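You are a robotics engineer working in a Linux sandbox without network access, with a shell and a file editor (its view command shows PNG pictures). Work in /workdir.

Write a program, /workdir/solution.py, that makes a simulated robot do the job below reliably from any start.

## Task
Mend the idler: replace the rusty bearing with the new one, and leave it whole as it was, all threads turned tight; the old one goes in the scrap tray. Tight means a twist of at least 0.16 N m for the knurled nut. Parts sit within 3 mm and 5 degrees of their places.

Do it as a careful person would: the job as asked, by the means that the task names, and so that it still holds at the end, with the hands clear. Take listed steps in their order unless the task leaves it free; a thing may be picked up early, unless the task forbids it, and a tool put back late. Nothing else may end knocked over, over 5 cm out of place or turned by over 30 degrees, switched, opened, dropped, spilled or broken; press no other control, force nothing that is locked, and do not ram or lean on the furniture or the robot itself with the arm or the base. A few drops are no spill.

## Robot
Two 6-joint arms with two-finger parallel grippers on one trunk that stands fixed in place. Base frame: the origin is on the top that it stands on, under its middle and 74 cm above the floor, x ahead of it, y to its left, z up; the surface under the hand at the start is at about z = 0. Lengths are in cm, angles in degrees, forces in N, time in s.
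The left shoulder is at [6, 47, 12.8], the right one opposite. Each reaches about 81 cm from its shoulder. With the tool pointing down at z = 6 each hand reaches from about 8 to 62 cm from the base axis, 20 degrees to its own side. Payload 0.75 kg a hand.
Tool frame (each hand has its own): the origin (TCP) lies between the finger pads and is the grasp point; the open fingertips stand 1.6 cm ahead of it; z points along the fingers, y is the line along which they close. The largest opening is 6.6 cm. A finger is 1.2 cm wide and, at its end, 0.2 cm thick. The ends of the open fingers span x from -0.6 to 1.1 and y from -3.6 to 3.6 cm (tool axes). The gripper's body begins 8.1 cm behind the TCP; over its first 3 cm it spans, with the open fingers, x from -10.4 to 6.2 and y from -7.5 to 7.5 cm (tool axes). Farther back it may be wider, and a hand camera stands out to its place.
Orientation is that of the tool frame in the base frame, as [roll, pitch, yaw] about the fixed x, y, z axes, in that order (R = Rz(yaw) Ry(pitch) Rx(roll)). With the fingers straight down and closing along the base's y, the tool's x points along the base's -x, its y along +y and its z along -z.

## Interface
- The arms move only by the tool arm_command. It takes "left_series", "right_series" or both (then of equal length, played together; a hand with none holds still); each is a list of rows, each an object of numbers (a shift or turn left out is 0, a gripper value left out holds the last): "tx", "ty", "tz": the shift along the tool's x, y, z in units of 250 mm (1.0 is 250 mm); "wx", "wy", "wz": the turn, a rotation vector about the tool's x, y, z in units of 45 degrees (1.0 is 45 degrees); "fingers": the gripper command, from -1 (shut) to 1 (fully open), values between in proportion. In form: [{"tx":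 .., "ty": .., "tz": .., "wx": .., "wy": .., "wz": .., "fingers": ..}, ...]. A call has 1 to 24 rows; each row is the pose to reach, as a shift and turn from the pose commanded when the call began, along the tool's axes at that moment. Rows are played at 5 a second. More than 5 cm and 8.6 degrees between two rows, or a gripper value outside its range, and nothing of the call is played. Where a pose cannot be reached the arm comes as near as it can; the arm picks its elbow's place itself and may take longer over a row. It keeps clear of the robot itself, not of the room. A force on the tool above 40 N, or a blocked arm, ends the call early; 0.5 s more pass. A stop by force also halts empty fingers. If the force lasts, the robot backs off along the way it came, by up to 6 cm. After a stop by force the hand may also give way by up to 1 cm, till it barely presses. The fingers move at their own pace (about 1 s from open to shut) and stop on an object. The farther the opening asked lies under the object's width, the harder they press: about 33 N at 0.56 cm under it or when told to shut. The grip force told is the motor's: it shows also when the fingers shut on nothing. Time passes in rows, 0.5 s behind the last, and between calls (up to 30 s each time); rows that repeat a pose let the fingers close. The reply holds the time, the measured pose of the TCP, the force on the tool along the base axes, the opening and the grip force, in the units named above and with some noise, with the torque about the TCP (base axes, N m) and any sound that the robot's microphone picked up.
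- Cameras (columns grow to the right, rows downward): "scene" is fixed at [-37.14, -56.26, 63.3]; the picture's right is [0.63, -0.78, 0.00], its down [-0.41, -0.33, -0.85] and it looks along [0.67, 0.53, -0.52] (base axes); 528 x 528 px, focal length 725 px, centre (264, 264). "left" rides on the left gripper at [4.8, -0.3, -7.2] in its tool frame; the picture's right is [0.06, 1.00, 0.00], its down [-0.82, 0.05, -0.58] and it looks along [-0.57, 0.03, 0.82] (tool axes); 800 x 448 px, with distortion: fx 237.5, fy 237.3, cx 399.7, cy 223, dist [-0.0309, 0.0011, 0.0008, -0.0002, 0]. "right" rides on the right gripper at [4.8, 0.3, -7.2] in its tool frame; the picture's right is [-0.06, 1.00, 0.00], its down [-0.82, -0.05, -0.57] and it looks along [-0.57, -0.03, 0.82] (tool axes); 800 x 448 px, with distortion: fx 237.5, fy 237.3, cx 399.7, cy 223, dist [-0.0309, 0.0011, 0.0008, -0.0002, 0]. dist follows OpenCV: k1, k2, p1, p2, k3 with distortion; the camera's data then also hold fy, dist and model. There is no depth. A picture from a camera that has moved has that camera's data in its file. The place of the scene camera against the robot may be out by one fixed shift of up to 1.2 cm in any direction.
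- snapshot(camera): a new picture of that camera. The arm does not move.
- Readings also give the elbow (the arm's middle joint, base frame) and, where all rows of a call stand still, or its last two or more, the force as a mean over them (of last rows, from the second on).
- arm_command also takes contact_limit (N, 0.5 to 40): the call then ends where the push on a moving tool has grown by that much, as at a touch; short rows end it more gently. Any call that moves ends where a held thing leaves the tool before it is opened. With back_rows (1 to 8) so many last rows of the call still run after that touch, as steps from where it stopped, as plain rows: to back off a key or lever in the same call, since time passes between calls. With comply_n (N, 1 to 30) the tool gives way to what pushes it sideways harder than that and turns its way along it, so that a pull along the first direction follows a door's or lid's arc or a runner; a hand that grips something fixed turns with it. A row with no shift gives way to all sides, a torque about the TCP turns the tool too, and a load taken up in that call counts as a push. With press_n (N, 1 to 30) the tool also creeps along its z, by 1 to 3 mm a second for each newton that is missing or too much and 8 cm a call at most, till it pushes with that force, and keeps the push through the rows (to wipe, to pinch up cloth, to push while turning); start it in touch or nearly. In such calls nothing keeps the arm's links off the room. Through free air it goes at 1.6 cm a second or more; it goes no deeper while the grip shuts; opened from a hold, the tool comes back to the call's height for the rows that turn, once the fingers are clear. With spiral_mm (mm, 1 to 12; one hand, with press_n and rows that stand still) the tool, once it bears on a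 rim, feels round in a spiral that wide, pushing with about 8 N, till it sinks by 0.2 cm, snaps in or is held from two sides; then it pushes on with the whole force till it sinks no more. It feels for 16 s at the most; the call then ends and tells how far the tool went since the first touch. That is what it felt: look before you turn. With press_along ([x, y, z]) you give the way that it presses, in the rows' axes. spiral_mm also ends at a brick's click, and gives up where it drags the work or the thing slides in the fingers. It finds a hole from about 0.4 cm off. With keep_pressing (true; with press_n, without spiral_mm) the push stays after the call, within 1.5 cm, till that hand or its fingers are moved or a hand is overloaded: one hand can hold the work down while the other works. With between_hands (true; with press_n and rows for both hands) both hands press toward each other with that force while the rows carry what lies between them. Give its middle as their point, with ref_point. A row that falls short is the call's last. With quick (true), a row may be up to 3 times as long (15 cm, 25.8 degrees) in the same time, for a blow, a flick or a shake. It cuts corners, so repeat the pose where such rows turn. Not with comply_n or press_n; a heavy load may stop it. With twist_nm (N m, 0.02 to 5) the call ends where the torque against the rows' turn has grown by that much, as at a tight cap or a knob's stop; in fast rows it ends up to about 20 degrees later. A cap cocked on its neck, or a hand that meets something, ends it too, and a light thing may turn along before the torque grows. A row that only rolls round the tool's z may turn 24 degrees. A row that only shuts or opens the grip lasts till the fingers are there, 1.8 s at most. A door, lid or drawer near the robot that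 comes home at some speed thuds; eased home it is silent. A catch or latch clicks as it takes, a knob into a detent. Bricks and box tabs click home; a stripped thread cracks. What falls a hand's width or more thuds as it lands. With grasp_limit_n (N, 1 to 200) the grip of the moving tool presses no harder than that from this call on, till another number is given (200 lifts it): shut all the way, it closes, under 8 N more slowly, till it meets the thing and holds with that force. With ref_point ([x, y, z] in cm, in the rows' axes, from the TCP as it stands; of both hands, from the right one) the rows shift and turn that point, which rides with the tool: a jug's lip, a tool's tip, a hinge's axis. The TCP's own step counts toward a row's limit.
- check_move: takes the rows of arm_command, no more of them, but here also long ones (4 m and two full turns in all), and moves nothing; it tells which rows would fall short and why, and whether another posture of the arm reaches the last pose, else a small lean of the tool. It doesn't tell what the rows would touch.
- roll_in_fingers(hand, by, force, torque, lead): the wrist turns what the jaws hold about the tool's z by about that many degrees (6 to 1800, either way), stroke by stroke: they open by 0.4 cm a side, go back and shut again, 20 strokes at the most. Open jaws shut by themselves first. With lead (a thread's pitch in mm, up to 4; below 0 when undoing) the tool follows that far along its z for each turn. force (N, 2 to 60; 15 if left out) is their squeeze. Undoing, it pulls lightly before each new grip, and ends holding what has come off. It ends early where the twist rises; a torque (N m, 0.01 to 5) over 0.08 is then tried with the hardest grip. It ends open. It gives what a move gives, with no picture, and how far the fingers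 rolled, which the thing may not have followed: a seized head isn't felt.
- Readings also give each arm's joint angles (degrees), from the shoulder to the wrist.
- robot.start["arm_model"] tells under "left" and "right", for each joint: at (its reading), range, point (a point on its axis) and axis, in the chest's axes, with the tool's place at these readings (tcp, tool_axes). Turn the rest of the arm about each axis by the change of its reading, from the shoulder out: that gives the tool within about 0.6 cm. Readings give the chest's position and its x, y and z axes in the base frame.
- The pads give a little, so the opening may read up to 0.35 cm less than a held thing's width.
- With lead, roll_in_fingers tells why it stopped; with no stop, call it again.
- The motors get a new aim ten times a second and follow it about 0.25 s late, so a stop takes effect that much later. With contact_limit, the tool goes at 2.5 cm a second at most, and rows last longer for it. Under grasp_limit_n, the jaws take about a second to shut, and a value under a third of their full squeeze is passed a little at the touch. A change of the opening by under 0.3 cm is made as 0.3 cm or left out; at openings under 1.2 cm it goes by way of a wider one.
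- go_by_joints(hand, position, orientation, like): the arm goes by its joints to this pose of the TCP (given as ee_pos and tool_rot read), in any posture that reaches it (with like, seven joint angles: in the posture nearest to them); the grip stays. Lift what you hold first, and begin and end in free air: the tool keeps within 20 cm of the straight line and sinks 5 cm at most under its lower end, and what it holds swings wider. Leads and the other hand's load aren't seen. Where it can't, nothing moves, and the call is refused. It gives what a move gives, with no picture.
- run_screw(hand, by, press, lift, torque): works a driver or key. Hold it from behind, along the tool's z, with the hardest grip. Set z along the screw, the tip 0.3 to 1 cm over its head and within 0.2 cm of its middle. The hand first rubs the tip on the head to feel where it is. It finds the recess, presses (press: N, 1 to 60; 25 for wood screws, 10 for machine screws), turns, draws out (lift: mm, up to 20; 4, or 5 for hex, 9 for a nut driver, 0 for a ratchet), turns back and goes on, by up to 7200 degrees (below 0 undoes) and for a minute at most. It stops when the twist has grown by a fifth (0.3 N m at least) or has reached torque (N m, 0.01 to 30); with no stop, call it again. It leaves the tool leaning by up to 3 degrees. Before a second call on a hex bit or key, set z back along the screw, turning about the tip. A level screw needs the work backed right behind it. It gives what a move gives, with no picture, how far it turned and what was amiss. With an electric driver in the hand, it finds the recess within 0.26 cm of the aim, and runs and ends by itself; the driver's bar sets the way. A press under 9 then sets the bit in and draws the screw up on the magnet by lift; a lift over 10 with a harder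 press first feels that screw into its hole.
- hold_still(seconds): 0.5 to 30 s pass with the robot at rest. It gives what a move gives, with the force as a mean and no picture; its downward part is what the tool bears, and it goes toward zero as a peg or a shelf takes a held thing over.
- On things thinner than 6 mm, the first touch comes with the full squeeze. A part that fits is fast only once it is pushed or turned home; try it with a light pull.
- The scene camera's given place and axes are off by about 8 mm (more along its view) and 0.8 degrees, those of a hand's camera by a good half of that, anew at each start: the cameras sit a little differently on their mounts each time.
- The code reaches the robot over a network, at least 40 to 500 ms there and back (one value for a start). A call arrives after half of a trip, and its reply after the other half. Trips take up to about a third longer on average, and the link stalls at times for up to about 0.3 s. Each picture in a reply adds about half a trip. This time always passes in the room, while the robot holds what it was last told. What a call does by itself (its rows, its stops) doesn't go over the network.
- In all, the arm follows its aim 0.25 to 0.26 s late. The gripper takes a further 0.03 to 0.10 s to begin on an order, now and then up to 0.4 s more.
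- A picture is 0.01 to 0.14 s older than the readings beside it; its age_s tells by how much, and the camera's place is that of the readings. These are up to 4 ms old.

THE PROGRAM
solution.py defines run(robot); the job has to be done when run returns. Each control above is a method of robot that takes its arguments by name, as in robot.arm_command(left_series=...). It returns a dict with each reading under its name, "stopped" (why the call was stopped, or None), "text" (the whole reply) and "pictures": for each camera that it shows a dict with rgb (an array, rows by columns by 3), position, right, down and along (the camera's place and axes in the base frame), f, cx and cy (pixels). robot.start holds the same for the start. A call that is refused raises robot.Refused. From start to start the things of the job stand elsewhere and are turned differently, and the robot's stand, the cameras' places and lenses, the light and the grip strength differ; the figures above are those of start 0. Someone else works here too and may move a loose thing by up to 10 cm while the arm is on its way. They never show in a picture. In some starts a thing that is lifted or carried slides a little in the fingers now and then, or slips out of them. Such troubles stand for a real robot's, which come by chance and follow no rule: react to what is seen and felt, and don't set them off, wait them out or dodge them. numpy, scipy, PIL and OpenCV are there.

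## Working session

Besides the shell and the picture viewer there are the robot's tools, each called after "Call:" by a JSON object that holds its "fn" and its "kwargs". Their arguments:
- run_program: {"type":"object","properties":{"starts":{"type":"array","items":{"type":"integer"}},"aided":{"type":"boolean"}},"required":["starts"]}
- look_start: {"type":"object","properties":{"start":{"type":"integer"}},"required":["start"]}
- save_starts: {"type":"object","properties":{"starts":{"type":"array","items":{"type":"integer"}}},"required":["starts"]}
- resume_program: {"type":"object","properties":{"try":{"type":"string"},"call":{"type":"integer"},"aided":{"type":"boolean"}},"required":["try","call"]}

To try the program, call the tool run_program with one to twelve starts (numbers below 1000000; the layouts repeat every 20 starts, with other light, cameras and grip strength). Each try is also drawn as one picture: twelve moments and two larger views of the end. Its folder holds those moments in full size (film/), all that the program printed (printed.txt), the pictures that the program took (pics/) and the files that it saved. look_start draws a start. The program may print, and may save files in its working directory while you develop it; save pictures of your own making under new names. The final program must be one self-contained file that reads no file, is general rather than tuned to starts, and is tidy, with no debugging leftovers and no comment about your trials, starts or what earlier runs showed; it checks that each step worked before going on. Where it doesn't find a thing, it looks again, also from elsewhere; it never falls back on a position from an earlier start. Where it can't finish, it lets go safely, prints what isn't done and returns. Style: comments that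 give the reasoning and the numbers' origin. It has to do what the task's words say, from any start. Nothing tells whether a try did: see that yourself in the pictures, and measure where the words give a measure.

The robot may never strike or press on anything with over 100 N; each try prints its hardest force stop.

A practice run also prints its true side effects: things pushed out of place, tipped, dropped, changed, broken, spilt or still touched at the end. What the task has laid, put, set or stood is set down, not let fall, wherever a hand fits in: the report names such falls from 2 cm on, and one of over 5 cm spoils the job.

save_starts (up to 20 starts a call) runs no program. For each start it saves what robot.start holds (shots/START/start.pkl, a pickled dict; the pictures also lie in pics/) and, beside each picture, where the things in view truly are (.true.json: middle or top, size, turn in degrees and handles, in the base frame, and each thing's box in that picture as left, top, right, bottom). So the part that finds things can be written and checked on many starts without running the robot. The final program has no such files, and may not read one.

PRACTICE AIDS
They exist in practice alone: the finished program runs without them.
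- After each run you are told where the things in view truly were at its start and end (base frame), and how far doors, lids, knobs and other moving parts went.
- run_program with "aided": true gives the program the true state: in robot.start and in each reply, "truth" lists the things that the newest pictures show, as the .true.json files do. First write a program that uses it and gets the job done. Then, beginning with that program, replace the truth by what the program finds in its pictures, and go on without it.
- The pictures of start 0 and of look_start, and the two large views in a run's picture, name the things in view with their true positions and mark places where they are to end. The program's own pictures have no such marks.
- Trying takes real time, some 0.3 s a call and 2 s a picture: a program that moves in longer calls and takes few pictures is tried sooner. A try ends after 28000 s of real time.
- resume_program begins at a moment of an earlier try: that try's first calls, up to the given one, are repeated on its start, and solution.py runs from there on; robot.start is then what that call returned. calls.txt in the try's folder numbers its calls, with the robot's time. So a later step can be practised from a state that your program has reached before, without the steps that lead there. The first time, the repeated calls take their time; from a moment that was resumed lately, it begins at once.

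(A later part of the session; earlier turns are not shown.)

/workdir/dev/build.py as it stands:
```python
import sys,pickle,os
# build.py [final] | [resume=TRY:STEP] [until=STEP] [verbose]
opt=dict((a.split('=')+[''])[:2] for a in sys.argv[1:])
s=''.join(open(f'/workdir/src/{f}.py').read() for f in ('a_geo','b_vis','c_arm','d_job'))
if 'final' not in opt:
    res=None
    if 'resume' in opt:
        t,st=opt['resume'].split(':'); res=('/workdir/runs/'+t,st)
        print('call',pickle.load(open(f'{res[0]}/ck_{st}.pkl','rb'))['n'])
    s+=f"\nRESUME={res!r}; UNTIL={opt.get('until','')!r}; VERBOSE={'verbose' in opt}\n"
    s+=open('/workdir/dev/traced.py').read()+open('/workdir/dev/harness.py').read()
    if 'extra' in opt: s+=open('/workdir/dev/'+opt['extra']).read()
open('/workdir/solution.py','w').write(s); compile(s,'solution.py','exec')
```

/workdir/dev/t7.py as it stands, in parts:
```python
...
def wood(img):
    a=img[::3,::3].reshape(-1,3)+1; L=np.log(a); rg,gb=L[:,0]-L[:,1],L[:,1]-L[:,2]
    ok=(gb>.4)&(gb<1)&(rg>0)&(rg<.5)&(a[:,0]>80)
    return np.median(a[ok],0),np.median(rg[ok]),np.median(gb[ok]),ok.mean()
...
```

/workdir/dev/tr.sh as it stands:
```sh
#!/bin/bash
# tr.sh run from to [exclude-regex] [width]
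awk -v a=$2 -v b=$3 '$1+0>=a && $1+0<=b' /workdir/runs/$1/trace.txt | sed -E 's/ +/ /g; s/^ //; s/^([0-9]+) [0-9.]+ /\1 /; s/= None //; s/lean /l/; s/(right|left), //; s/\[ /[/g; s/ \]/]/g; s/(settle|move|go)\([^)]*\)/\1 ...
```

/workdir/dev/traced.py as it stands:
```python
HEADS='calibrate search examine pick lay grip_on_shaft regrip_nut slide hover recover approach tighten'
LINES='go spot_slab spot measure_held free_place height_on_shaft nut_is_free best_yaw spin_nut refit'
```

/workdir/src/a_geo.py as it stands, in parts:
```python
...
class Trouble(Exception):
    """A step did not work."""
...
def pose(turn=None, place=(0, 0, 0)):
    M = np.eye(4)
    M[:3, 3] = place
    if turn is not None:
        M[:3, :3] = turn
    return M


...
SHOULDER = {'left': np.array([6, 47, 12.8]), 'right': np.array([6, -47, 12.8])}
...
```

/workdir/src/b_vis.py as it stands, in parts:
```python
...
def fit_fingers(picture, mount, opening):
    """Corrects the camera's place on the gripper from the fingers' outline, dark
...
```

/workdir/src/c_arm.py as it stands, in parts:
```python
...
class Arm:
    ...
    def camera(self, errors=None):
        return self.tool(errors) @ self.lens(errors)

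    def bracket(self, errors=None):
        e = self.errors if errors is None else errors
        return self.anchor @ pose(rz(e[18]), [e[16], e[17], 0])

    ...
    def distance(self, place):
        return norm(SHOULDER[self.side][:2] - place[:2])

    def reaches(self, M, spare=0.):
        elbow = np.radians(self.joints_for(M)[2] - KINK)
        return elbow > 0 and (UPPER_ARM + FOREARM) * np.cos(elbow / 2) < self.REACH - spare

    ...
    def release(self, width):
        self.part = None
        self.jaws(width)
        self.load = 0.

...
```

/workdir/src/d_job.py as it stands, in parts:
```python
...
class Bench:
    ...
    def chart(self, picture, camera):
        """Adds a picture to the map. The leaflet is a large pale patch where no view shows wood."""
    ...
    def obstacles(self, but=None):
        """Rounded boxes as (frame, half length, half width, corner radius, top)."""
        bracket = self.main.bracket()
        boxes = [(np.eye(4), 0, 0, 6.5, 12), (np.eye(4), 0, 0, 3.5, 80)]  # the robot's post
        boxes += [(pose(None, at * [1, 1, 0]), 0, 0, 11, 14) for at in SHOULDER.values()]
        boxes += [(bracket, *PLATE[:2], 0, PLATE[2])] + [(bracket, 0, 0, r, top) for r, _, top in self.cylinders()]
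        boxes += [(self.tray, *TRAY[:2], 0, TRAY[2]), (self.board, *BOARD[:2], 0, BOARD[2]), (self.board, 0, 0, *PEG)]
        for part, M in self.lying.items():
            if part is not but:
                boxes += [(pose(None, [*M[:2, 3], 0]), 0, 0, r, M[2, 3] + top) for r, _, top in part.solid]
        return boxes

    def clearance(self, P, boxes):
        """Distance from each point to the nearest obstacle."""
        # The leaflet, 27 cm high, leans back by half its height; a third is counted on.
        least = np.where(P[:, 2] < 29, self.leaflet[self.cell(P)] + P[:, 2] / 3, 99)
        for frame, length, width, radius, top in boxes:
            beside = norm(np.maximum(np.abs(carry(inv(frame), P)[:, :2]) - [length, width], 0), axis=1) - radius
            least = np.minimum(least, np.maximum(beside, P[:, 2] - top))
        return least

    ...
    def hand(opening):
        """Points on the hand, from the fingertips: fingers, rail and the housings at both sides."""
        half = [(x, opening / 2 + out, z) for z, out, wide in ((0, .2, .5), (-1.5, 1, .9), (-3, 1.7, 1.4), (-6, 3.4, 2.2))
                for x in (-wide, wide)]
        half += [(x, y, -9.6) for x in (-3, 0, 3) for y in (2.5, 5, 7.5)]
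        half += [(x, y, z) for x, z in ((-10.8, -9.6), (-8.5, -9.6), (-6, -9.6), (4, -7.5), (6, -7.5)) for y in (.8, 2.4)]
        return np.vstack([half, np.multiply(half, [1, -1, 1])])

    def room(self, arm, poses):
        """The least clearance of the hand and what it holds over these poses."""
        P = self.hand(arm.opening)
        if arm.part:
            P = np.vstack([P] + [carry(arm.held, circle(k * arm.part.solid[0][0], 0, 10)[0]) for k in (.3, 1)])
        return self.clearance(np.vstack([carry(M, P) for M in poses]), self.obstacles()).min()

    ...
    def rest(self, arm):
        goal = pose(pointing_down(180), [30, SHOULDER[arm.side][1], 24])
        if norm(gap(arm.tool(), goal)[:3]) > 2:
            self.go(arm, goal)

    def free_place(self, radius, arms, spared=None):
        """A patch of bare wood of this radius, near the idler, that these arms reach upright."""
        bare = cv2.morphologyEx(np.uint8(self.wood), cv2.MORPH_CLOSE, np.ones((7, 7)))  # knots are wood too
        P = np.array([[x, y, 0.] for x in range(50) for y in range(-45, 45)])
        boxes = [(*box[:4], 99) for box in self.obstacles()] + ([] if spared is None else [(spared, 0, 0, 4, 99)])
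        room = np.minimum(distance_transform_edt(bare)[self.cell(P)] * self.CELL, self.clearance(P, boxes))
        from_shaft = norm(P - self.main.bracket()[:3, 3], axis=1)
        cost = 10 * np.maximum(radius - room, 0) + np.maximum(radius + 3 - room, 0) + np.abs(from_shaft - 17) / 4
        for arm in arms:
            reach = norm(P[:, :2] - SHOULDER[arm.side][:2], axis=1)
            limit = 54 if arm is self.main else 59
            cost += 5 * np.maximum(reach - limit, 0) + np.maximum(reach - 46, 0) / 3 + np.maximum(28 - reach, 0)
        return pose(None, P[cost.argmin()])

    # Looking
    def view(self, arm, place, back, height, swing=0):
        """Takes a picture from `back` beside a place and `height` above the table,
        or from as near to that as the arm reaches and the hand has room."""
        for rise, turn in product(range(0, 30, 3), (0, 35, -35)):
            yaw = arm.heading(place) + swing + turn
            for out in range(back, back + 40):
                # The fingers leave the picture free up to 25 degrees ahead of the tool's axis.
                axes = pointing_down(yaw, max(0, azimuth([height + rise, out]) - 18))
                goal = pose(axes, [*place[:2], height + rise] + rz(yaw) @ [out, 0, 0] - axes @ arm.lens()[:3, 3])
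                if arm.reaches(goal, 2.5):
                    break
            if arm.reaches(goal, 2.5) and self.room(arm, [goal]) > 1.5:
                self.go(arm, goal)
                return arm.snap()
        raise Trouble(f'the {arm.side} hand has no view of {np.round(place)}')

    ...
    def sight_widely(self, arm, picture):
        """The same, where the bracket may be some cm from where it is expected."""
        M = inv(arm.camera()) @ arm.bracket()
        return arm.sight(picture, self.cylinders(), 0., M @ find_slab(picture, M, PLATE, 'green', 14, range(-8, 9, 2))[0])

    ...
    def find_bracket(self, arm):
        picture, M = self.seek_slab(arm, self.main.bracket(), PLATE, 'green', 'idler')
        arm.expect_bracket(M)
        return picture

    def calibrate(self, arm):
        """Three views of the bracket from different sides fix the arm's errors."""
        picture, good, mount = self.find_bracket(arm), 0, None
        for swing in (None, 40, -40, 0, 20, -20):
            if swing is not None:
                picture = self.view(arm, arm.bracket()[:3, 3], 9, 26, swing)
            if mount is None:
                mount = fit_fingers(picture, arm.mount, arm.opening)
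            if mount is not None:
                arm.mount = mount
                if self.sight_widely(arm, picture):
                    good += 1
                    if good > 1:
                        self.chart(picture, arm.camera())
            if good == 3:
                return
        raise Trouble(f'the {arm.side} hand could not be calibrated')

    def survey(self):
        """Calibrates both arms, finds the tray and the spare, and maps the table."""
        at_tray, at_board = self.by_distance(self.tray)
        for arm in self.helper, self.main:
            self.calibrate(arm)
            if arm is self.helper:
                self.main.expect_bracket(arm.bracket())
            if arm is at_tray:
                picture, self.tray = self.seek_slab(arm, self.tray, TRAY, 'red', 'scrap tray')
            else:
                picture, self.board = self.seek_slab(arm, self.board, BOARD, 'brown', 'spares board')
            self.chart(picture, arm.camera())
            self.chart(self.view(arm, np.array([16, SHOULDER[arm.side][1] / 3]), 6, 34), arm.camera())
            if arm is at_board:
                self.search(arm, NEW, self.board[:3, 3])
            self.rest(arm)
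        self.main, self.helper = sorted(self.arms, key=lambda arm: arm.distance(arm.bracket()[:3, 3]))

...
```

View /workdir/tmp/a.png

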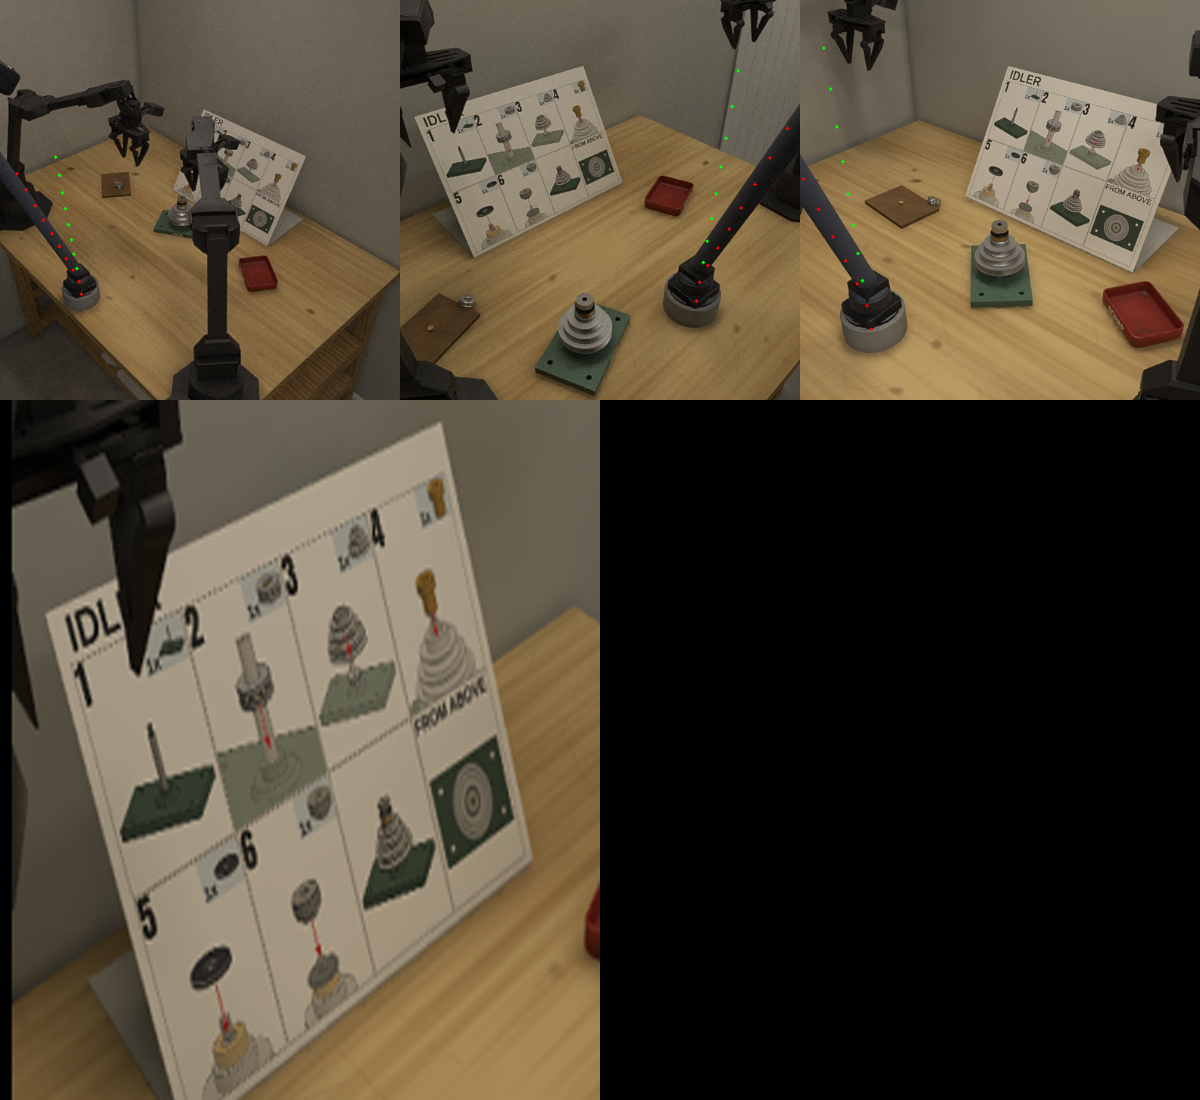

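```bash
cd /workdir && cat > dev/sub.py <<'E'
def sub(f,a,b):
    f={'a':'a_geo','b':'b_vis','c':'c_arm','d':'d_job'}.get(f,f); f=f if '/' in f else f'/workdir/src/{f}.py'
    s=open(f).read(); assert s.count(a)==1,(f,s.count(a),a); open(f,'w').write(s.replace(a,b))
E
python3 - <<'E'
exec(open('/workdir/dev/sub.py').read())
sub('d',"""        boxes = [(np.eye(4), 0, 0, 6.5, 12), (np.eye(4), 0, 0, 3.5, 80)]  # the robot's post
        boxes += [(pose(None, at * [1, 1, 0]), 0, 0, 11, 14) for at in SHOULDER.values()]
""","""        boxes = [(np.eye(4), 0, 0, 6, 13)]  # the foot of the robot's post, and those of the arms
        boxes += [(pose(None, at * [1, 1, 0]), 0, 0, 11, 14) for at in SHOULDER.values()]
""")
sub('d',"""        for frame, length, width, radius, top in boxes:
""","""        least = np.minimum(least, np.hypot(P[:, 0] + .27 * (P[:, 2] - 6), P[:, 1]) - 3.5)  # the post leans back too
        for frame, length, width, radius, top in boxes:
""")
sub('d',"""        return np.vstack([half, np.multiply(half, [1, -1, 1])])
""","""        half += [(x, y, z) for x, y in ((-5, 0), (-3.5, 3.5), (0, 5), (3.5, 3.5), (5, 0)) for z in (-15, -22)]
        return np.vstack([half, np.multiply(half, [1, -1, 1])])
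""")
sub('d','fingers, rail and the housings at both sides.','fingers, rail, the housings at both sides, and wrist.')
sub('d',"""            cost += 5 * np.maximum(reach - limit, 0) + np.maximum(reach - 46, 0) / 3 + np.maximum(28 - reach, 0)
""","""            cost += 5 * np.maximum(reach - limit, 0) + np.maximum(reach - 46, 0) / 3 + np.maximum(28 - reach, 0)
            cost += 50 * arm.behind_post(P)
""")
sub('d',"""            reach = norm(P[:, :2] - SHOULDER[arm.side][:2], axis=1)
            limit = 54 if arm is self.main else 59
""","""            reach, limit = arm.distance(P), 54 if arm is self.main else 59
""")
sub('c',"""        return norm(SHOULDER[self.side][:2] - place[:2])
""","""        return norm(SHOULDER[self.side][:2] - place[..., :2], axis=-1)

    def behind_post(self, place):
        \"\"\"The post stands 47 cm from the shoulder: an arm stretched that far has to stay ahead of it.\"\"\"
        return (self.distance(place) > 36) & (place[..., 0] < 6)
""")
sub('d',"product(range(0, 30, 3), (0, 35, -35))","product(range(0, 30, 3), (0, 30, -30, 60, -60))")
sub('d',"if arm.reaches(goal, 2.5) and self.room(arm, [goal]) > 1.5:","if arm.reaches(goal, 2.5) and self.room(arm, [goal]) > 1.5 and not arm.behind_post(goal[:3, 3]):")
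s=open('/workdir/src/d_job.py').read(); a=s.index("    def calibrate("); b=s.index("    def survey(")
sub('d',s[a:b],'''    def locate_camera(self, arm):
        """Finds the camera's place on the gripper from the fingers, seen against bare wood."""
        for x, share in (20, .5), (14, .4), (28, .6), (24, .3):
            picture = self.view(arm, np.array([x, share * SHOULDER[arm.side][1]]), 6, 30)
            mount = fit_fingers(picture, arm.mount, arm.opening)
            if mount is not None:
                arm.mount = mount
                return
        raise Trouble(f'the {arm.side} camera does not show the fingers')

    def calibrate(self, arm):
        """Three views of the bracket from different sides fix the arm's errors."""
        arm.release(6.6)
        self.locate_camera(arm)
        good = self.sight_widely(arm, self.find_bracket(arm))
        for swing in 40, -40, 0, 20, -20:
            picture = self.view(arm, arm.bracket()[:3, 3], 9, 26, swing)
            if self.sight_widely(arm, picture):
                self.chart(picture, arm.camera())
                good += 1
                if good == 3:
                    return
        raise Trouble(f'the {arm.side} hand could not be calibrated')

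''')
sub('d',"""        for arm in self.helper, self.main:
            self.calibrate(arm)
""","""        self.rest(self.main)
        for arm in self.helper, self.main:
            self.calibrate(arm)
""")
E
python3 dev/build.py
```

```text
(no output)
```

Call:
{"fn": "run_program", "kwargs": {"starts": [1,0,5,7], "aided": true}}

```text
start 1: the program ran to its end; ended at 831 s after 458 calls; force stops 0; side effects: none; picture: runs/019_start1/film.png
truly, at the start (base frame, cm): idler bracket middle [21.3, 5.1, 5.5], turned -130.0 degrees; new bearing middle [40.4, 29.0, 1.5], turned -142.0 degrees; step pulley middle [21.3, 5.1, 6.4], turned -130.0 degrees; flanged bush middle [21.3, 5.1, 8.4], turned -130.0 degrees; end washer middle [21.3, 5.1, 9.9], turned -130.0 degrees; knurled nut middle [21.3, 5.1, 10.9], turned -130.0 degrees; scrap top [32.1, -24.5, 0.4], turned -89.0 degrees; scrap tray middle [32.1, -24.5, 1.3], turned -89.0 degrees; pulley leaflet middle [55.7, -0.7, 13.3], turned -97.0 degrees; spares board middle [42.7, 35.7, 0.8], turned -86.0 degrees
truly, at the end (base frame, cm): idler bracket middle [21.1, 5.5, 5.5], turned -145.0 degrees; step pulley middle [21.1, 5.5, 6.4], turned -145.0 degrees; flanged bush middle [21.1, 5.5, 8.4], turned -145.0 degrees; end washer middle [21.1, 5.5, 9.9], turned -145.0 degrees; knurled nut middle [21.1, 5.5, 10.9], turned 20.0 degrees; rusty bearing middle [32.3, -24.5, 1.0], turned -112.0 degrees; scrap top [32.1, -24.5, 0.4], turned -89.0 degrees; spares board middle [42.7, 35.7, 0.8], turned -86.0 degrees; scrap tray middle [32.1, -24.5, 1.3], turned -89.0 degrees
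survey@0 nutoff@33 stackoff@115 scrap@161 newon@260 stackon@320 nuton@366 rest@456 DONE 458 831.2 left wall 1034 cpu 20

start 0: the program ran to its end; ended at 1095 s after 561 calls; force stops 0; side effects: none; picture: runs/019_start0/film.png
truly, at the start (base frame, cm): idler bracket middle [22.5, -7.5, 5.5], turned -139.0 degrees; new bearing middle [33.2, 19.4, 1.1], turned -25.0 degrees; step pulley middle [22.5, -7.5, 6.4], turned -139.0 degrees; flanged bush middle [22.5, -7.5, 8.4], turned -139.0 degrees; end washer middle [22.5, -7.5, 9.9], turned -139.0 degrees; knurled nut middle [22.5, -7.5, 10.9], turned -139.0 degrees; scrap top [28.3, -32.2, 0.4], turned -126.0 degrees; scrap tray middle [28.3, -32.2, 1.3], turned -126.0 degrees; spares board middle [28.1, 24.3, 0.8], turned -98.0 degrees; pulley leaflet middle [48.4, -5.3, 13.3], turned -92.0 degrees
truly, at the end (base frame, cm): idler bracket middle [22.2, -7.5, 5.5], turned -138.0 degrees; new bearing middle [22.1, -7.6, 3.4], turned -73.0 degrees; step pulley middle [22.2, -7.5, 6.4], turned -138.0 degrees; flanged bush middle [22.2, -7.5, 8.4], turned -138.0 degrees; end washer middle [22.2, -7.5, 9.9], turned -138.0 degrees; knurled nut middle [22.2, -7.5, 10.9], turned -160.0 degrees; rusty bearing middle [28.4, -32.4, 1.0], turned 176.0 degrees; scrap top [28.3, -32.2, 0.4], turned -126.0 degrees; scrap tray middle [28.3, -32.2, 1.3], turned -126.0 degrees; spares board middle [28.1, 24.3, 0.8], turned -98.0 degrees
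survey@0 nutoff@31 [149: the nut does not come off] stackoff@205 scrap@250 newon@296 stackon@409 nuton@462 rest@559 DONE 561 1095.2 right wall 1455 cpu 20

start 5: the program ran to its end; ended at 867 s after 522 calls; force stops 1, the hardest at 40 N; side effects: none; picture: runs/019_start5/film.png
truly, at the start (base frame, cm): idler bracket middle [41.0, 4.7, 5.5], turned -57.0 degrees; new bearing middle [38.3, 35.3, 1.5], turned -165.0 degrees; step pulley middle [41.0, 4.7, 6.4], turned -57.0 degrees; flanged bush middle [41.0, 4.7, 8.4], turned -57.0 degrees; end washer middle [41.0, 4.7, 9.9], turned -57.0 degrees; knurled nut middle [41.0, 4.7, 10.9], turned -57.0 degrees; scrap top [42.2, -27.1, 0.4], turned -122.0 degrees; scrap tray middle [42.2, -27.1, 1.3], turned -122.0 degrees; pulley leaflet middle [62.3, 1.2, 13.3], turned -87.0 degrees; spares board middle [38.6, 37.6, 0.8], turned -123.0 degrees
truly, at the end (base frame, cm): idler bracket middle [37.9, 8.3, 5.5], turned -42.0 degrees; step pulley middle [38.0, 8.3, 6.4], turned -45.0 degrees; end washer middle [37.9, 8.2, 9.9], turned -46.0 degrees; knurled nut middle [37.9, 8.3, 10.9], turned 119.0 degrees; rusty bearing middle [42.2, -27.2, 1.0], turned -79.0 degrees; scrap top [42.2, -27.1, 0.4], turned -122.0 degrees; spares board middle [38.6, 37.6, 0.8], turned -123.0 degrees; scrap tray middle [42.2, -27.1, 1.3], turned -122.0 degrees
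survey@0 nutoff@32 stackoff@145 scrap@185 [211: the rusty bearing slipped out of the left hand] newon@311 stackon@388 nuton@433 rest@520 DONE 522 866.7 left wall 1129 cpu 19

start 7: the program ran to its end; ended at 971 s after 508 calls; force stops 0; side effects: none; picture: runs/019_start7/film.png
truly, at the start (base frame, cm): idler bracket middle [5.5, 20.3, 5.5], turned -63.0 degrees; new bearing middle [26.2, 31.4, 1.1], turned 180.0 degrees; step pulley middle [5.5, 20.3, 6.4], turned -63.0 degrees; flanged bush middle [5.5, 20.3, 8.4], turned -63.0 degrees; end washer middle [5.5, 20.3, 9.9], turned -63.0 degrees; knurled nut middle [5.5, 20.3, 10.9], turned -63.0 degrees; scrap top [25.5, -21.4, 0.4], turned -65.0 degrees; spares board middle [24.5, 39.2, 0.8], turned -69.0 degrees; pulley leaflet middle [46.7, 4.0, 13.3], turned -88.0 degrees; scrap tray middle [25.5, -21.4, 1.3], turned -65.0 degrees
truly, at the end (base frame, cm): idler bracket middle [4.5, 21.4, 5.5], turned -74.0 degrees; step pulley middle [4.4, 21.4, 6.4], turned -76.0 degrees; flanged bush middle [4.4, 21.4, 8.4], turned -76.0 degrees; end washer middle [4.4, 21.4, 9.9], turned -76.0 degrees; knurled nut middle [4.5, 21.4, 10.9], turned 102.0 degrees; rusty bearing middle [25.5, -21.4, 1.0], turned -15.0 degrees; scrap top [25.5, -21.4, 0.4], turned -65.0 degrees; spares board middle [24.5, 39.2, 0.8], turned -69.0 degrees; scrap tray middle [25.5, -21.4, 1.3], turned -65.0 degrees
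survey@0 nutoff@33 stackoff@128 scrap@169 newon@259 stackon@354 nuton@407 rest@506 DONE 508 971.1 left wall 1176 cpu 20
```

```bash
cd /workdir && for s in 1 5 7 0; do echo "== $s"; grep -E "TRUE idler|=====|STOPPED|TROUBLE|SOUND" runs/019_start$s/trace.txt | sed -E 's/ +/ /g; s/TRUE idler bracket//' | cut -d' ' -f2,4- | cut -c1-170 | tr '\n' ';'; echo; done
```

```text
== 1
0 ===== survey;4  [21.3, 5.1, 5.5] 0 -130.0;33 ===== nutoff;91  [21.3, 5.1, 5.5] 0 -131.0;115 ===== stackoff;161 ===== scrap;174  [21.3, 5.3, 5.5] 0 -132.0;176  [21.3, 5.4, 5.5] 0 -133.0;180  [21.4, 5.4, 5.5] 0 -142.0;260 ===== newon;320 ===== stackon;366 ===== nuton;409  [21.3, 5.4, 5.5] 0 -143.0;425  [21.1, 5.5, 5.5] 0 -145.0;443 STOPPED stopped in row 17 (left hand): the torque grew by the amount asked; the commanded pose is now the measured one F [-1.9, 6.1, -3.3];456 ===== rest;
== 5
0 ===== survey;4  [41.0, 4.7, 5.5] 0 -57.0;32 ===== nutoff;145 ===== stackoff;185 ===== scrap;196  [40.9, 4.8, 5.5] 0 -56.0;198  [41.0, 4.9, 5.5] 0 -64.0;200  [41.0, 4.9, 5.5] 0 -63.0;202  [41.3, 4.7, 5.5] 0 -64.0;204  [40.6, 5.6, 5.5] 0 -23.0;206  [39.8, 6.8, 7.1] 1 -6.0;207 STOPPED stopped in row 4 (left hand): the force on the tool passed its limit at 40 N (the readings are from after the stop); the commanded pose is now the measured on;208  [39.0, 7.5, 5.5] 0 -19.0;210  [38.5, 8.0, 5.5] 0 -21.0;211 TROUBLE the rusty bearing slipped out of the left hand;219  [37.9, 8.3, 5.5] 0 -31.0;233  [37.7, 8.5, 5.5] 0 -32.0;235  [37.7, 8.4, 6.2] 1 -31.0;237  [37.6, 8.4, 6.3] 2 -32.0;239  [37.9, 8.4, 5.7] 1 -35.0;241  [38.0, 8.3, 5.5] 0 -42.0;311 ===== newon;388 ===== stackon;433 ===== nuton;476  [37.9, 8.3, 5.5] 0 -42.0;507 STOPPED stopped in row 17 (left hand): the torque grew by the amount asked; the commanded pose is now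 the measured one F [-1.2, 0.7, -0.1];520 ===== rest;
== 7
0 ===== survey;4  [5.5, 20.3, 5.5] 0 -63.0;33 ===== nutoff;128 ===== stackoff;169 ===== scrap;185  [5.5, 20.5, 5.5] 0 -64.0;187  [5.4, 20.6, 5.5] 0 -64.0;189  [5.2, 20.8, 5.5] 0 -66.0;191  [5.2, 20.9, 5.5] 0 -66.0;259 ===== newon;354 ===== stackon;407 ===== nuton;451  [5.1, 21.0, 5.5] 0 -67.0;457  [4.9, 21.0, 5.5] 0 -68.0;473  [4.8, 21.1, 5.5] 0 -70.0;481  [4.6, 21.2, 5.5] 0 -72.0;488  [4.6, 21.3, 5.5] 0 -72.0;491 STOPPED stopped in row 16 (left hand): the torque grew by the amount asked; the commanded pose is now the measured one F [0.9, 0.7, 2.2];495  [4.5, 21.4, 5.5] 0 -74.0;506 ===== rest;
== 0
0 ===== survey;4  [22.5, -7.5, 5.5] 0 -139.0;31 ===== nutoff;149 TROUBLE the nut does not come off;205 ===== stackoff;250 ===== scrap;269  [22.5, -7.5, 5.5] 0 -140.0;271  [22.4, -7.5, 5.5] 0 -141.0;273  [22.4, -7.5, 5.5] 0 -140.0;275  [22.4, -7.5, 5.5] 0 -141.0;296 ===== newon;409 ===== stackon;462 ===== nuton;511  [22.2, -7.5, 5.5] 0 -138.0;547 STOPPED stopped in row 17 (right hand): the torque grew by the amount asked; the commanded pose is now the measured one F [-2.6, -4.5, -0.5];559 ===== rest;
```

```bash
cd /workdir && dev/tr.sh 019_start5 185 235 "settle|TRUE (step|flan|end|scrap|spares)" 160
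```

```text
185 refit() = ([28.15 17.72 -0.13]/0.1,0.64) 
185 < lay tip [-13.61 13.38 8.] l10.3 q5 -3 open 4.28 Mz -0.03 
185 ===== scrap
187 go tip [-0.13 -0.05 12.86] l0.2 q5 -3 open 4.28 Mz -0.05 
188 sighted True shift [-0.01 -0.11 -0.03]
188 < approach = pic tip [-0.03 -0. 12.83] l0.2 q5 -3 open 4.28 Mz -0.05 
189 move tip [0.04 0.18 5.32] l0.2 q5 -3 open 4.28 Mz 0.03 
190 sighted True shift [0.01 0.18 -0.01]
191 move tip [-0.1 0.22 2.74] l0.3 q5 -3 open 4.28 Mz 0.03 
192 sighted True shift [0.01 0.02 0.]
194 grip(rusty bearing, 200) = True tip [-0.1 0.06 2.99] l0.3 q5 -2 open 2.82 Mz 0.04 part [-0.51 0.53 -1.39]/9.2 
194 < grip_on_shaft tip [-0.1 0.06 2.99] l0.3 q5 -2 open 2.82 Mz 0.04 part [-0.03 -0.03 2.8]/0.2 
196 TRUE idler bracket [40.9, 4.8, 5.5] 0 -56.0
196 TRUE rusty bearing [41.0, 4.8, 4.0] 1 0
196 sighted True shift [-0.08 -0.05 0.04]
196 measure_held(pic) = True tip [-0.07 0.11 3.73] l0.4 q5 -3 open 2.79 Mz 0.08 part [0.01 0.03 3.55]/5.1 held [-0.12 0. 0.18]/5.5
198 TRUE idler bracket [41.0, 4.9, 5.5] 0 -64.0
198 TRUE rusty bearing [41.0, 4.9, 4.3] 3 0
198 sighted False shift [0. -0. -0.]
198 measure_held(pic) = True tip [0.05 0.18 4.01] l6.0 q5 -3 open 2.75 Mz 0.14 part [0.13 0.1 3.82]/0.6 held [-0.13 0.01 0.18]/6.5
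200 TRUE idler bracket [41.0, 4.9, 5.5] 0 -63.0
200 TRUE rusty bearing [41.0, 4.9, 4.8] 3 0
200 sighted False shift [0. -0. -0.]
200 measure_held(pic) = True tip [-0.11 0.25 4.49] l7.4 q5 -3 open 2.75 Mz 0.18 part [-0.02 0.17 4.29]/0.8 held [-0.15 0.01 0.18]/8.2
202 TRUE idler bracket [41.3, 4.7, 5.5] 0 -64.0
202 TRUE rusty bearing [41.3, 4.7, 5.1] 2 0
202 sighted False shift [0. -0. -0.]
202 measure_held(pic) = True tip [-0.31 0.17 4.75] l9.1 q5 -3 open 2.75 Mz 0.15 part [-0.18 0.04 4.45]/2.6 held [-0.22 0.01 0.27]/11.7
204 TRUE idler bracket [40.6, 5.6, 5.5] 0 -23.0
204 TRUE rusty bearing [40.6, 5.6, 5.8] 1 0
204 sighted False shift [0. -0. -0.]
204 measure_held(pic) = True tip [-1. 1.04 5.5] l11.5 q5 -3 open 2.75 Mz 0.19 part [-0.87 0.92 5.2]/3.9 held [-0.23 0.01 0.26]/15.4
206 TRUE idler bracket [39.8, 6.8, 7.1] 1 -6.0
206 TRUE rusty bearing [39.8, 6.8, 8.0] 3 0
206 sighted False shift [0. -0.01 -0.]
206 measure_held(pic) = True tip [-1.77 2.36 7.7] l14.6 q5 -2 open 2.75 Mz 0.06 part [-1.66 2.25 7.4]/4.0 held [-0.23 0.01 0.25]/18.6
207 STOPPED stopped in row 4 (left hand): the force on the tool passed its limit at 40 N (the readings are from after the stop); the commanded pose is now the m
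208 TRUE idler bracket [39.0, 7.5, 5.5] 0 -19.0
208 TRUE rusty bearing [39.0, 7.5, 6.4] 4 0
208 sighted False shift [0. -0.01 -0.]
208 measure_held(pic) = True tip [-2.47 3.06 6.29] l18.5 q5 23 open 2.79 Mz 0.12 part [-2.44 2.82 5.85]/8.8 STOP stopped in row 4 (left hand): the force on the 
210 TRUE idler bracket [38.5, 8.0, 5.5] 0 -21.0
210 TRUE rusty bearing [38.5, 8.1, 6.5] 4 0
210 sighted False shift [0. -0.01 -0.]
210 measure_held(pic) = True tip [-3.12 3.88 6.76] l20.4 q5 -2 open 2.75 Mz 0.06 part [-2.65 3.3 5.98]/3.7 held [-0.98 0. 0.47]/24.1
211 TROUBLE the rusty bearing slipped out of the left hand
214 move tip [-4.72 4.76 10.48] l20.2 q5 -3 open 4.69 Mz 0.04 
216 < recover tip [-4.72 4.76 10.48] l20.2 q5 -3 open 4.69 Mz 0.04 
218 go tip [-0.23 -0.4 12.94] l0.8 q5 -2 open 4.28 Mz 0.03 
219 TRUE idler bracket [37.9, 8.3, 5.5] 0 -31.0
219 TRUE rusty bearing [37.9, 8.3, 6.4] 2 0
219 sighted False shift [0. -0.01 -0.]
220 go tip [-5.25 6.12 23.53] l4.2 q5 -2 open 4.28 Mz -0.04 
221 spot_slab() = ([38.72 7.86 0.]/0.0,0.84) 
221 sighted True shift [-0.08 0.14 -0.11]
222 go tip [-0.14 0. 12.69] l0.2 q5 -3 open 4.28 Mz -0.01 
223 sighted True shift [0.05 0.1 0.07]
223 < approach = pic tip [-0.24 -0.06 12.76] l0.3 q5 -3 open 4.28 Mz -0.01 
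226 move tip [-0.36 0. 8.86] l0.2 q5 -2 open 4.28 Mz -0.04 
227 sighted True shift [-0. 0.01 0.01]
228 move tip [-0.28 -0.02 6.42] l0.3 q5 -2 open 4.28 Mz 0.02 
229 sighted True shift [-0.01 0.02 0.02]
231 grip(rusty bearing, 200) = True tip [-0.17 0.1 6.13] l0.6 q5 -3 open 2.82 Mz 0.02 part [0.46 -0.64 5.65]/23.6 
231 < grip_on_shaft tip [-0.17 0.1 6.13] l0.6 q5 -3 open 2.82 Mz 0.02 part [-0.05 -0.04 5.98]/0.3 
233 TRUE idler bracket [37.7, 8.5, 5.5] 0 -32.0
233 TRUE rusty bearing [37.7, 8.4, 7.3] 1 0
233 sighted True shift [-0. -0.01 0.04]
233 measure_held(pic) = True tip [-0.39 0.26 6.93] l1.6 q5 -3 open 2.75 Mz 0.15 part [-0.24 0.09 6.75]/5.2 held [-0.23 0.01 0.17]/6.8
235 TRUE idler bracket [37.7, 8.4, 6.2] 1 -31.0
235 TRUE rusty bearing [37.8, 8.4, 8.5] 4 0
235 sighted False shift [-0. -0. -0.01]
235 measure_held(pic) = True tip [-0.31 0.19 8.26] l6.8 q5 -2 open 2.75 Mz 0.03 part [-0.16 0.01 8.]/0.7 held [-0.27 0.01 0.24]/6.1
```

```bash
cd /workdir && f() { dev/tr.sh $1 $2 $3 "settle|TRUE (step|flan|end|scrap|spares)|sighted True" 160 | sed -E 's/measure_held\(pic\) = //; s/ open [0-9.]+//; s/TRUE (idler )?//; s/rusty bearing/R/; s/ q5 -?[0-9]+//' ; }; f 019_start1 170 190; echo; f 019_start7 178 200; echo; f 019_start0 260 284
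```

```text
170 grip(R, 200) = True tip [-0.03 0.13 2.97] l0.1 Mz 0.04 part [-0.01 0.05 -1.27]/0.3 
170 < grip_on_shaft tip [-0.03 0.13 2.97] l0.1 Mz 0.04 part [0.01 0. 2.8]/0.1 
172 R [21.3, 5.1, 4.0] 1 0
172 True tip [-0.03 0.16 3.62] l0.5 Mz 0.13 part [-0.02 0.12 3.64]/1.1 held [-0.04 -0.01 -0.01]/1.6
174 bracket [21.3, 5.3, 5.5] 0 -132.0
174 R [21.3, 5.2, 5.2] 2 0
174 True tip [-0.04 0.13 4.82] l2.1 Mz 0.11 part [-0.01 -0.03 4.69]/2.1 held [-0.16 -0.02 0.12]/4.2
176 bracket [21.3, 5.4, 5.5] 0 -133.0
176 R [21.3, 5.3, 6.7] 3 0
176 True tip [-0.04 0.14 6.3] l4.0 Mz 0.18 part [-0.03 0.05 6.23]/0.4 held [-0.1 -0.01 0.06]/4.0
178 R [21.3, 5.4, 7.4] 3 0
178 True tip [-0.03 0.15 7.01] l4.6 Mz 0.15 part [0.02 -0.01 6.87]/2.3 held [-0.18 -0.01 0.13]/6.9
180 bracket [21.4, 5.4, 5.5] 0 -142.0
180 R [21.4, 5.4, 9.0] 3 0
180 sighted False shift [0. 0. -0.]
180 True tip [0.08 0.18 8.62] l6.3 Mz 0.15 part [0.12 0.04 8.44]/0.4 held [-0.17 -0. 0.16]/6.3
182 R [21.4, 5.4, 9.8] 3 0
182 sighted False shift [0. 0. -0.]
182 True tip [0.07 0.2 9.46] l6.8 Mz -0.02 part [0.11 0.06 9.3]/0.3 held [-0.16 -0. 0.15]/6.6
184 R [21.3, 5.2, 11.4] 2 0
184 sighted False shift [0. 0. -0.]
184 True tip [-0.07 -0.05 11.09] l6.0 Mz 0.01 part [-0.02 -0.22 10.88]/0.1 held [-0.19 -0. 0.19]/6.1
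186 R [21.3, 5.2, 12.6] 2 0
186 sighted False shift [0. 0. -0.]
186 True tip [-0.08 0.03 12.26] l5.6 Mz 0.03 part [-0.03 -0.13 12.05]/0.4 held [-0.19 -0. 0.19]/6.0
188 R [21.3, 5.4, 11.8] 3 0
188 sighted False shift [0. 0. -0.]
188 True tip [-0.04 0.23 11.41] l6.4 Mz 0.05 part [0.01 0.08 11.22]/1.0 held [-0.18 -0. 0.18]/5.4
190 R [21.2, 5.3, 12.4] 2 0
190 sighted False shift [0. 0. -0.]
190 True tip [-0.14 0.08 12.08] l5.1 Mz 0.03 part [-0.09 -0.08 11.86]/1.0 held [-0.2 -0. 0.2]/6.1

179 grip(R, 200) = True tip [-0.01 0.15 3.] l0.1 Mz 0.00 part [-0.01 -0.01 -1.37]/1.3 
179 < grip_on_shaft tip [-0.01 0.15 3.] l0.1 Mz 0.00 part [-0.01 0. 2.8]/0.0 
181 R [5.5, 20.3, 4.1] 1 0
181 True tip [0.02 0.22 3.81] l0.7 Mz 0.15 part [0.02 -0.01 3.58]/5.5 held [-0.23 -0. 0.22]/6.2
183 R [5.6, 20.3, 5.4] 3 0
183 True tip [0.03 0.17 5.1] l5.9 Mz 0.10 part [0.02 -0.11 4.72]/1.7 held [-0.31 -0.02 0.36]/7.5
185 bracket [5.5, 20.5, 5.5] 0 -64.0
185 R [5.5, 20.5, 6.5] 3 0
185 True tip [0.01 0.2 6.2] l8.1 Mz 0.17 part [0. -0.04 5.84]/1.7 held [-0.28 -0.01 0.32]/9.9
187 bracket [5.4, 20.6, 5.5] 0 -64.0
187 R [5.4, 20.6, 7.6] 3 0
187 True tip [0.02 0.19 7.37] l10.1 Mz 0.09 part [0. -0.07 6.94]/2.3 held [-0.33 -0.02 0.38]/12.4
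189 bracket [5.2, 20.8, 5.5] 0 -66.0
189 R [5.2, 20.8, 8.7] 4 0
189 True tip [0.01 0.21 8.6] l12.4 Mz 0.14 part [-0. 0.03 8.13]/0.4 held [-0.28 -0.01 0.42]/12.8
191 bracket [5.2, 20.9, 5.5] 0 -66.0
191 R [5.2, 20.9, 9.4] 4 0
191 True tip [0.03 0.19 9.49] l13.5 Mz 0.06 part [0.02 0. 8.76]/1.2 held [-0.35 -0.01 0.67]/12.3
193 R [5.3, 20.7, 10.9] 2 0
193 True tip [0.1 -0.03 10.99] l11.4 Mz 0.05 part [0.09 -0.22 10.25]/0.6 held [-0.34 -0.01 0.69]/11.7
195 R [5.2, 20.8, 12.0] 3 0
195 True tip [-0. 0.08 12.15] l11.6 Mz 0.02 part [-0.01 -0.14 11.36]/0.8 held [-0.38 -0.01 0.73]/12.4
197 R [5.2, 20.8, 12.5] 3 0
197 True tip [0.03 0.11 12.59] l12.0 Mz 0.05 part [0.03 -0.08 11.86]/0.3 held [-0.33 -0.01 0.68]/11.7
199 R [5.2, 21.0, 12.1] 3 0
199 True tip [0.07 0.22 12.18] l12.0 Mz 0.00 part [0.06 0.02 11.42]/0.2 held [-0.35 -0.01 0.7]/12.0

263 grip(R, 200) = True tip [-0. -0.05 3.1] l0.6 Mz 0.01 part [0.13 0.19 -1.24]/0.4 
263 < grip_on_shaft tip [-0. -0.05 3.1] l0.6 Mz 0.01 part [0.02 -0.01 2.8]/0.5 
265 R [22.5, -7.5, 4.1] 1 0
265 True tip [-0.04 -0.07 3.84] l0.4 Mz 0.14 part [-0.05 -0.07 3.66]/2.1 held [-0. 0.01 0.18]/2.5
267 R [22.5, -7.5, 5.7] 3 0
267 True tip [-0.02 -0.05 5.42] l2.2 Mz 0.11 part [-0.01 -0.02 5.2]/2.4 held [-0.03 0. 0.22]/4.6
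269 bracket [22.5, -7.5, 5.5] 0 -140.0
269 R [22.5, -7.5, 7.1] 3 0
269 True tip [0.01 0.04 6.87] l4.2 Mz 0.04 part [0. 0.01 6.59]/3.1 held [0.01 -0.01 0.28]/7.3
271 bracket [22.4, -7.5, 5.5] 0 -141.0
271 R [22.5, -7.5, 8.6] 3 0
271 True tip [0.03 0.05 8.39] l7.0 Mz 0.02 part [-0.02 -0.04 8.17]/1.0 held [0.07 0.01 0.23]/8.0
273 bracket [22.4, -7.5, 5.5] 0 -140.0
273 R [22.5, -7.5, 9.9] 3 0
273 True tip [0.04 0.07 9.66] l7.8 Mz 0.06 part [-0.03 -0.05 9.49]/1.1 held [0.11 0.01 0.19]/6.8
275 bracket [22.4, -7.5, 5.5] 0 -141.0
275 R [22.6, -7.3, 10.8] 3 0
275 True tip [0.13 0.22 10.62] l6.9 Mz 0.02 part [0.08 0.12 10.4]/0.7 held [0.07 0.01 0.24]/7.5
277 R [22.5, -7.4, 12.0] 3 0
277 True tip [0.1 0.17 11.77] l7.6 Mz -0.02 part [0.03 0.05 11.59]/0.9 held [0.11 0.01 0.2]/6.7
277 < slide = 11.59 tip [0.1 0.17 11.77] l7.6 Mz -0.02 part [0.03 0.05 11.59]/0.9 
279 go tip [2.34 -27.47 22.54] l0.1 Mz -0.05 part [2.24 -27.52 22.35]/6.7 
280 R [25.0, -35.0, 22.7] 6 0
280 spot_slab() = ([28.8 -32.8 0.]/0.0,0.80) 
281 go tip [5.73 -24.65 3.26] l6.5 Mz 0.04 part [5.61 -24.71 3.08]/0.3 
282 R [28.4, -32.2, 3.4] 0 0
282 measure_held(right) = True tip [5.73 -24.65 3.26] l6.5 Mz 0.04 part [5.64 -24.7 2.86]/3.2 held [0.05 -0.01 0.41]/9.6
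283 move tip [5.82 -24.79 1.95] l0.1 Mz -0.01 part [5.78 -24.82 1.54]/9.6 
```

```bash
cd /workdir && f() { dev/tr.sh $1 $2 $3 "settle|TRUE (step|flan|end|scrap|spares)|sighted True|< regrip|spin_nut|roll\(3|height_on" 160 | sed -E 's/measure_held\(pic\) = //; s/TRUE (idler |knurled )?//; s/ q5 -?[0-9]+//' ; }; f 019_start0 36 190 | head -70
```

```text
37 move tip [0.13 -0.13 10.58] l0.7 open 3.91 Mz -0.02 
44 grip(nut, 200) = True tip [-0.03 -0.07 10.69] l0.7 open 2.56 Mz -0.08 
44 < grip_on_shaft tip [-0.03 -0.07 10.69] l0.7 open 2.56 Mz -0.08 part [-0. 0. 10.1]/0.4 
45 roll(-50, 3) = -49.30 tip [-0.01 -0.02 10.68] l0.6 open 2.48 Mz -0.06 part [-0.05 0.05 10.1]/0.1 
49 roll(215.73) = 215.42 tip [0.1 0.4 10.81] l0.3 open 3.98 Mz 0.00 
50 nut [22.5, -7.5, 10.9] 0 -100.0
51 grip(nut, 18) = True tip [0.09 0.41 10.79] l0.3 open 2.50 Mz -0.04 part [0.08 0.34 10.2]/0.8 
52 roll(-332, 20) = -331.65 tip [0.27 0.32 10.9] l0.5 open 2.50 Mz -0.04 part [0.01 -0.01 10.24]/0.3 
55 nut [22.5, -7.5, 11.0] 0 -129.0
56 grip(nut, 18) = True tip [0.05 0.26 10.9] l0.1 open 2.56 Mz -0.04 part [-0.02 -0.15 10.25]/0.2 
57 roll(-332, 20) = -331.37 tip [0.19 0.22 11.] l0.4 open 2.50 Mz -0.12 part [0.02 0.02 10.35]/0.3 
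60 nut [22.5, -7.5, 11.1] 0 -163.0
62 grip(nut, 18) = True tip [0.07 0.4 11.02] l0.6 open 2.56 Mz -0.02 part [0.02 0.15 10.36]/0.5 
63 roll(-332, 20) = -330.68 tip [0.25 0.35 11.07] l0.7 open 2.50 Mz -0.02 part [-0.01 0.03 10.4]/0.3 
66 nut [22.5, -7.5, 11.2] 0 162.0
67 grip(nut, 18) = True tip [0.06 0.37 11.06] l0.6 open 2.59 Mz 0.02 part [-0.01 -0.04 10.39]/0.0 
68 roll(-332, 20) = -330.67 tip [0.25 0.31 11.14] l0.7 open 2.54 Mz -0.02 part [0.02 0.03 10.52]/0.3 
71 nut [22.5, -7.5, 11.3] 0 129.0
72 grip(nut, 18) = True tip [0.04 0.37 11.13] l0.7 open 2.59 Mz 0.04 part [-0.02 0. 10.51]/0.2 
73 roll(-332, 20) = -331.10 tip [0.25 0.3 11.18] l0.6 open 2.59 Mz -0.05 part [0.01 0.01 10.64]/0.5 
76 nut [22.5, -7.5, 11.4] 0 98.0
77 grip(nut, 18) = True tip [0.08 0.39 11.14] l0.7 open 2.63 Mz -0.01 part [0.01 0.03 10.59]/0.1 
78 roll(-332, 20) = -331.72 tip [0.25 0.31 11.17] l0.7 open 2.63 Mz 0.00 part [-0.01 0. 10.71]/0.5 
80 nut_is_free() = False tip [0.24 0.31 11.18] l0.7 open 2.63 Mz 0.07 part [-0.01 0. 10.72]/0.4 
83 nut [22.5, -7.5, 11.6] 0 68.0
85 grip(nut, 18) = True tip [0.01 0.25 11.46] l0.7 open 2.59 Mz -0.01 part [-0.07 -0.14 10.99]/0.4 
86 roll(-332, 20) = -331.59 tip [0.16 0.24 11.55] l0.9 open 2.59 Mz -0.05 part [-0. 0.06 10.89]/0.7 
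88 nut_is_free() = False tip [0.16 0.27 11.51] l1.0 open 2.59 Mz 0.06 part [-0. 0.08 10.85]/0.7 
91 nut [22.6, -7.5, 11.6] 0 41.0
94 grip(nut, 18) = True tip [0.11 0.35 11.45] l0.5 open 2.50 Mz 0.00 part [0.06 0.1 10.79]/0.5 
95 roll(-332, 20) = -331.54 tip [0.23 0.32 11.45] l0.4 open 2.50 Mz -0.06 part [-0.01 0.03 10.85]/0.6 
97 nut_is_free() = False tip [0.25 0.31 11.44] l0.5 open 2.50 Mz 0.04 part [0.01 0.03 10.83]/0.7 
100 nut [22.6, -7.5, 11.6] 0 13.0
103 grip(nut, 18) = True tip [0.1 0.39 11.65] l0.8 open 2.52 Mz -0.02 part [0.03 0.04 11.04]/0.6 
104 roll(-332, 20) = -331.29 tip [0.23 0.27 11.67] l0.7 open 2.52 Mz 0.01 part [-0.03 -0.04 10.84]/0.3 
106 nut_is_free() = False tip [0.25 0.32 11.69] l0.9 open 2.52 Mz 0.06 part [-0.01 0.01 10.87]/0.6 
109 nut [22.6, -7.5, 11.6] 0 -17.0
111 grip(nut, 18) = True tip [0.04 0.28 11.36] l1.0 open 2.59 Mz -0.03 part [-0.04 -0.11 10.53]/0.4 
112 roll(-332, 20) = -331.92 tip [0.17 0.22 11.41] l1.1 open 2.59 Mz -0.03 part [-0.02 0. 10.87]/0.8 
114 nut_is_free() = False tip [0.17 0.25 11.38] l1.1 open 2.59 Mz 0.03 part [-0.01 0.04 10.84]/0.9 
117 nut [22.6, -7.5, 11.6] 0 -46.0
119 grip(nut, 18) = True tip [0.06 0.28 11.48] l0.7 open 2.63 Mz -0.01 part [0. -0. 10.94]/0.6 
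120 roll(-332, 20) = -331.65 tip [0.13 0.22 11.46] l0.8 open 2.63 Mz -0.06 part [-0.05 0.01 10.83]/0.8 
122 nut_is_free() = False tip [0.15 0.24 11.46] l0.7 open 2.63 Mz 0.00 part [-0.03 0.02 10.83]/0.6 
125 nut [22.6, -7.5, 11.6] 0 -77.0
128 grip(nut, 18) = True tip [0.07 0.34 11.34] l1.1 open 2.61 Mz -0.02 part [0.03 0.06 10.7]/0.7 
129 roll(-332, 20) = -332.19 tip [0.2 0.25 11.38] l1.1 open 2.61 Mz -0.01 part [-0.02 -0.02 10.85]/0.3 
131 nut_is_free() = False tip [0.24 0.31 11.24] l1.3 open 2.63 Mz -0.03 part [0.02 0.04 10.72]/0.4 
136 nut [22.6, -7.5, 11.6] 0 -107.0
137 grip(nut, 18) = True tip [0.03 0.48 11.38] l0.5 open 2.54 Mz -0.02 part [-0.04 0.13 10.86]/0.9 
138 roll(-332, 20) = -331.70 tip [0.23 0.31 11.4] l0.2 open 2.54 Mz -0.03 part [-0.07 -0.07 10.86]/0.4 
140 nut_is_free() = False tip [0.31 0.37 11.37] l0.3 open 2.54 Mz 0.03 part [0.01 0. 10.82]/0.2 
143 nut [22.6, -7.5, 11.6] 0 -134.0
146 grip(nut, 18) = True tip [0.03 0.28 11.51] l0.6 open 2.52 Mz 0.04 part [-0.06 -0.18 10.96]/0.4 
147 roll(-332, 20) = -331.18 tip [0.13 0.22 11.53] l0.8 open 2.52 Mz -0.07 part [-0.05 0. 10.87]/0.4 
149 nut_is_free() = False tip [0.11 0.22 11.56] l0.8 open 2.52 Mz 0.03 part [-0.07 0. 10.9]/0.4 
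149 TROUBLE the nut does not come off
154 move tip [0.04 0.1 14.68] l0.7 open 4.72 Mz 0.03 
155 nut [22.5, -7.5, 11.6] 0 -164.0
155 < recover tip [0.03 0.11 14.65] l0.7 open 4.72 Mz 0.03 
158 go tip [0.16 -0.24 13.77] l0.3 open 3.92 Mz 0.02 
159 < approach = pic tip [0.14 -0.26 13.82] l0.3 open 3.92 Mz 0.02 
162 move tip [0.22 0.18 11.7] l0.1 open 3.92 Mz -0.04 
168 grip(nut, 200) = True tip [-0.07 0.06 11.5] l0.4 open 2.57 Mz 0.02 part [0.05 0.33 10.84]/0.9 
168 < grip_on_shaft tip [-0.07 0.06 11.5] l0.4 open 2.57 Mz 0.02 part [-0.08 0.04 10.84]/0.4 
169 roll(-50, 3) = -49.50 tip [-0.02 0.06 11.5] l0.5 open 2.57 Mz -0.07 part [-0.01 0.03 10.85]/0.3 
172 roll(216.93) = 216.55 tip [0.24 0.33 11.48] l0.6 open 3.98 Mz -0.02 
173 nut [22.6, -7.5, 11.6] 0 -115.0
178 grip(nut, 18) = True tip [0.02 0.3 11.34] l0.5 open 2.61 Mz -0.01 part [0.03 0.32 10.68]/0.3 
179 roll(-332, 20) = -331.39 tip [0.11 0.22 11.36] l0.5 open 2.61 Mz 0.00 part [-0.07 -0.01 10.83]/0.1 
```

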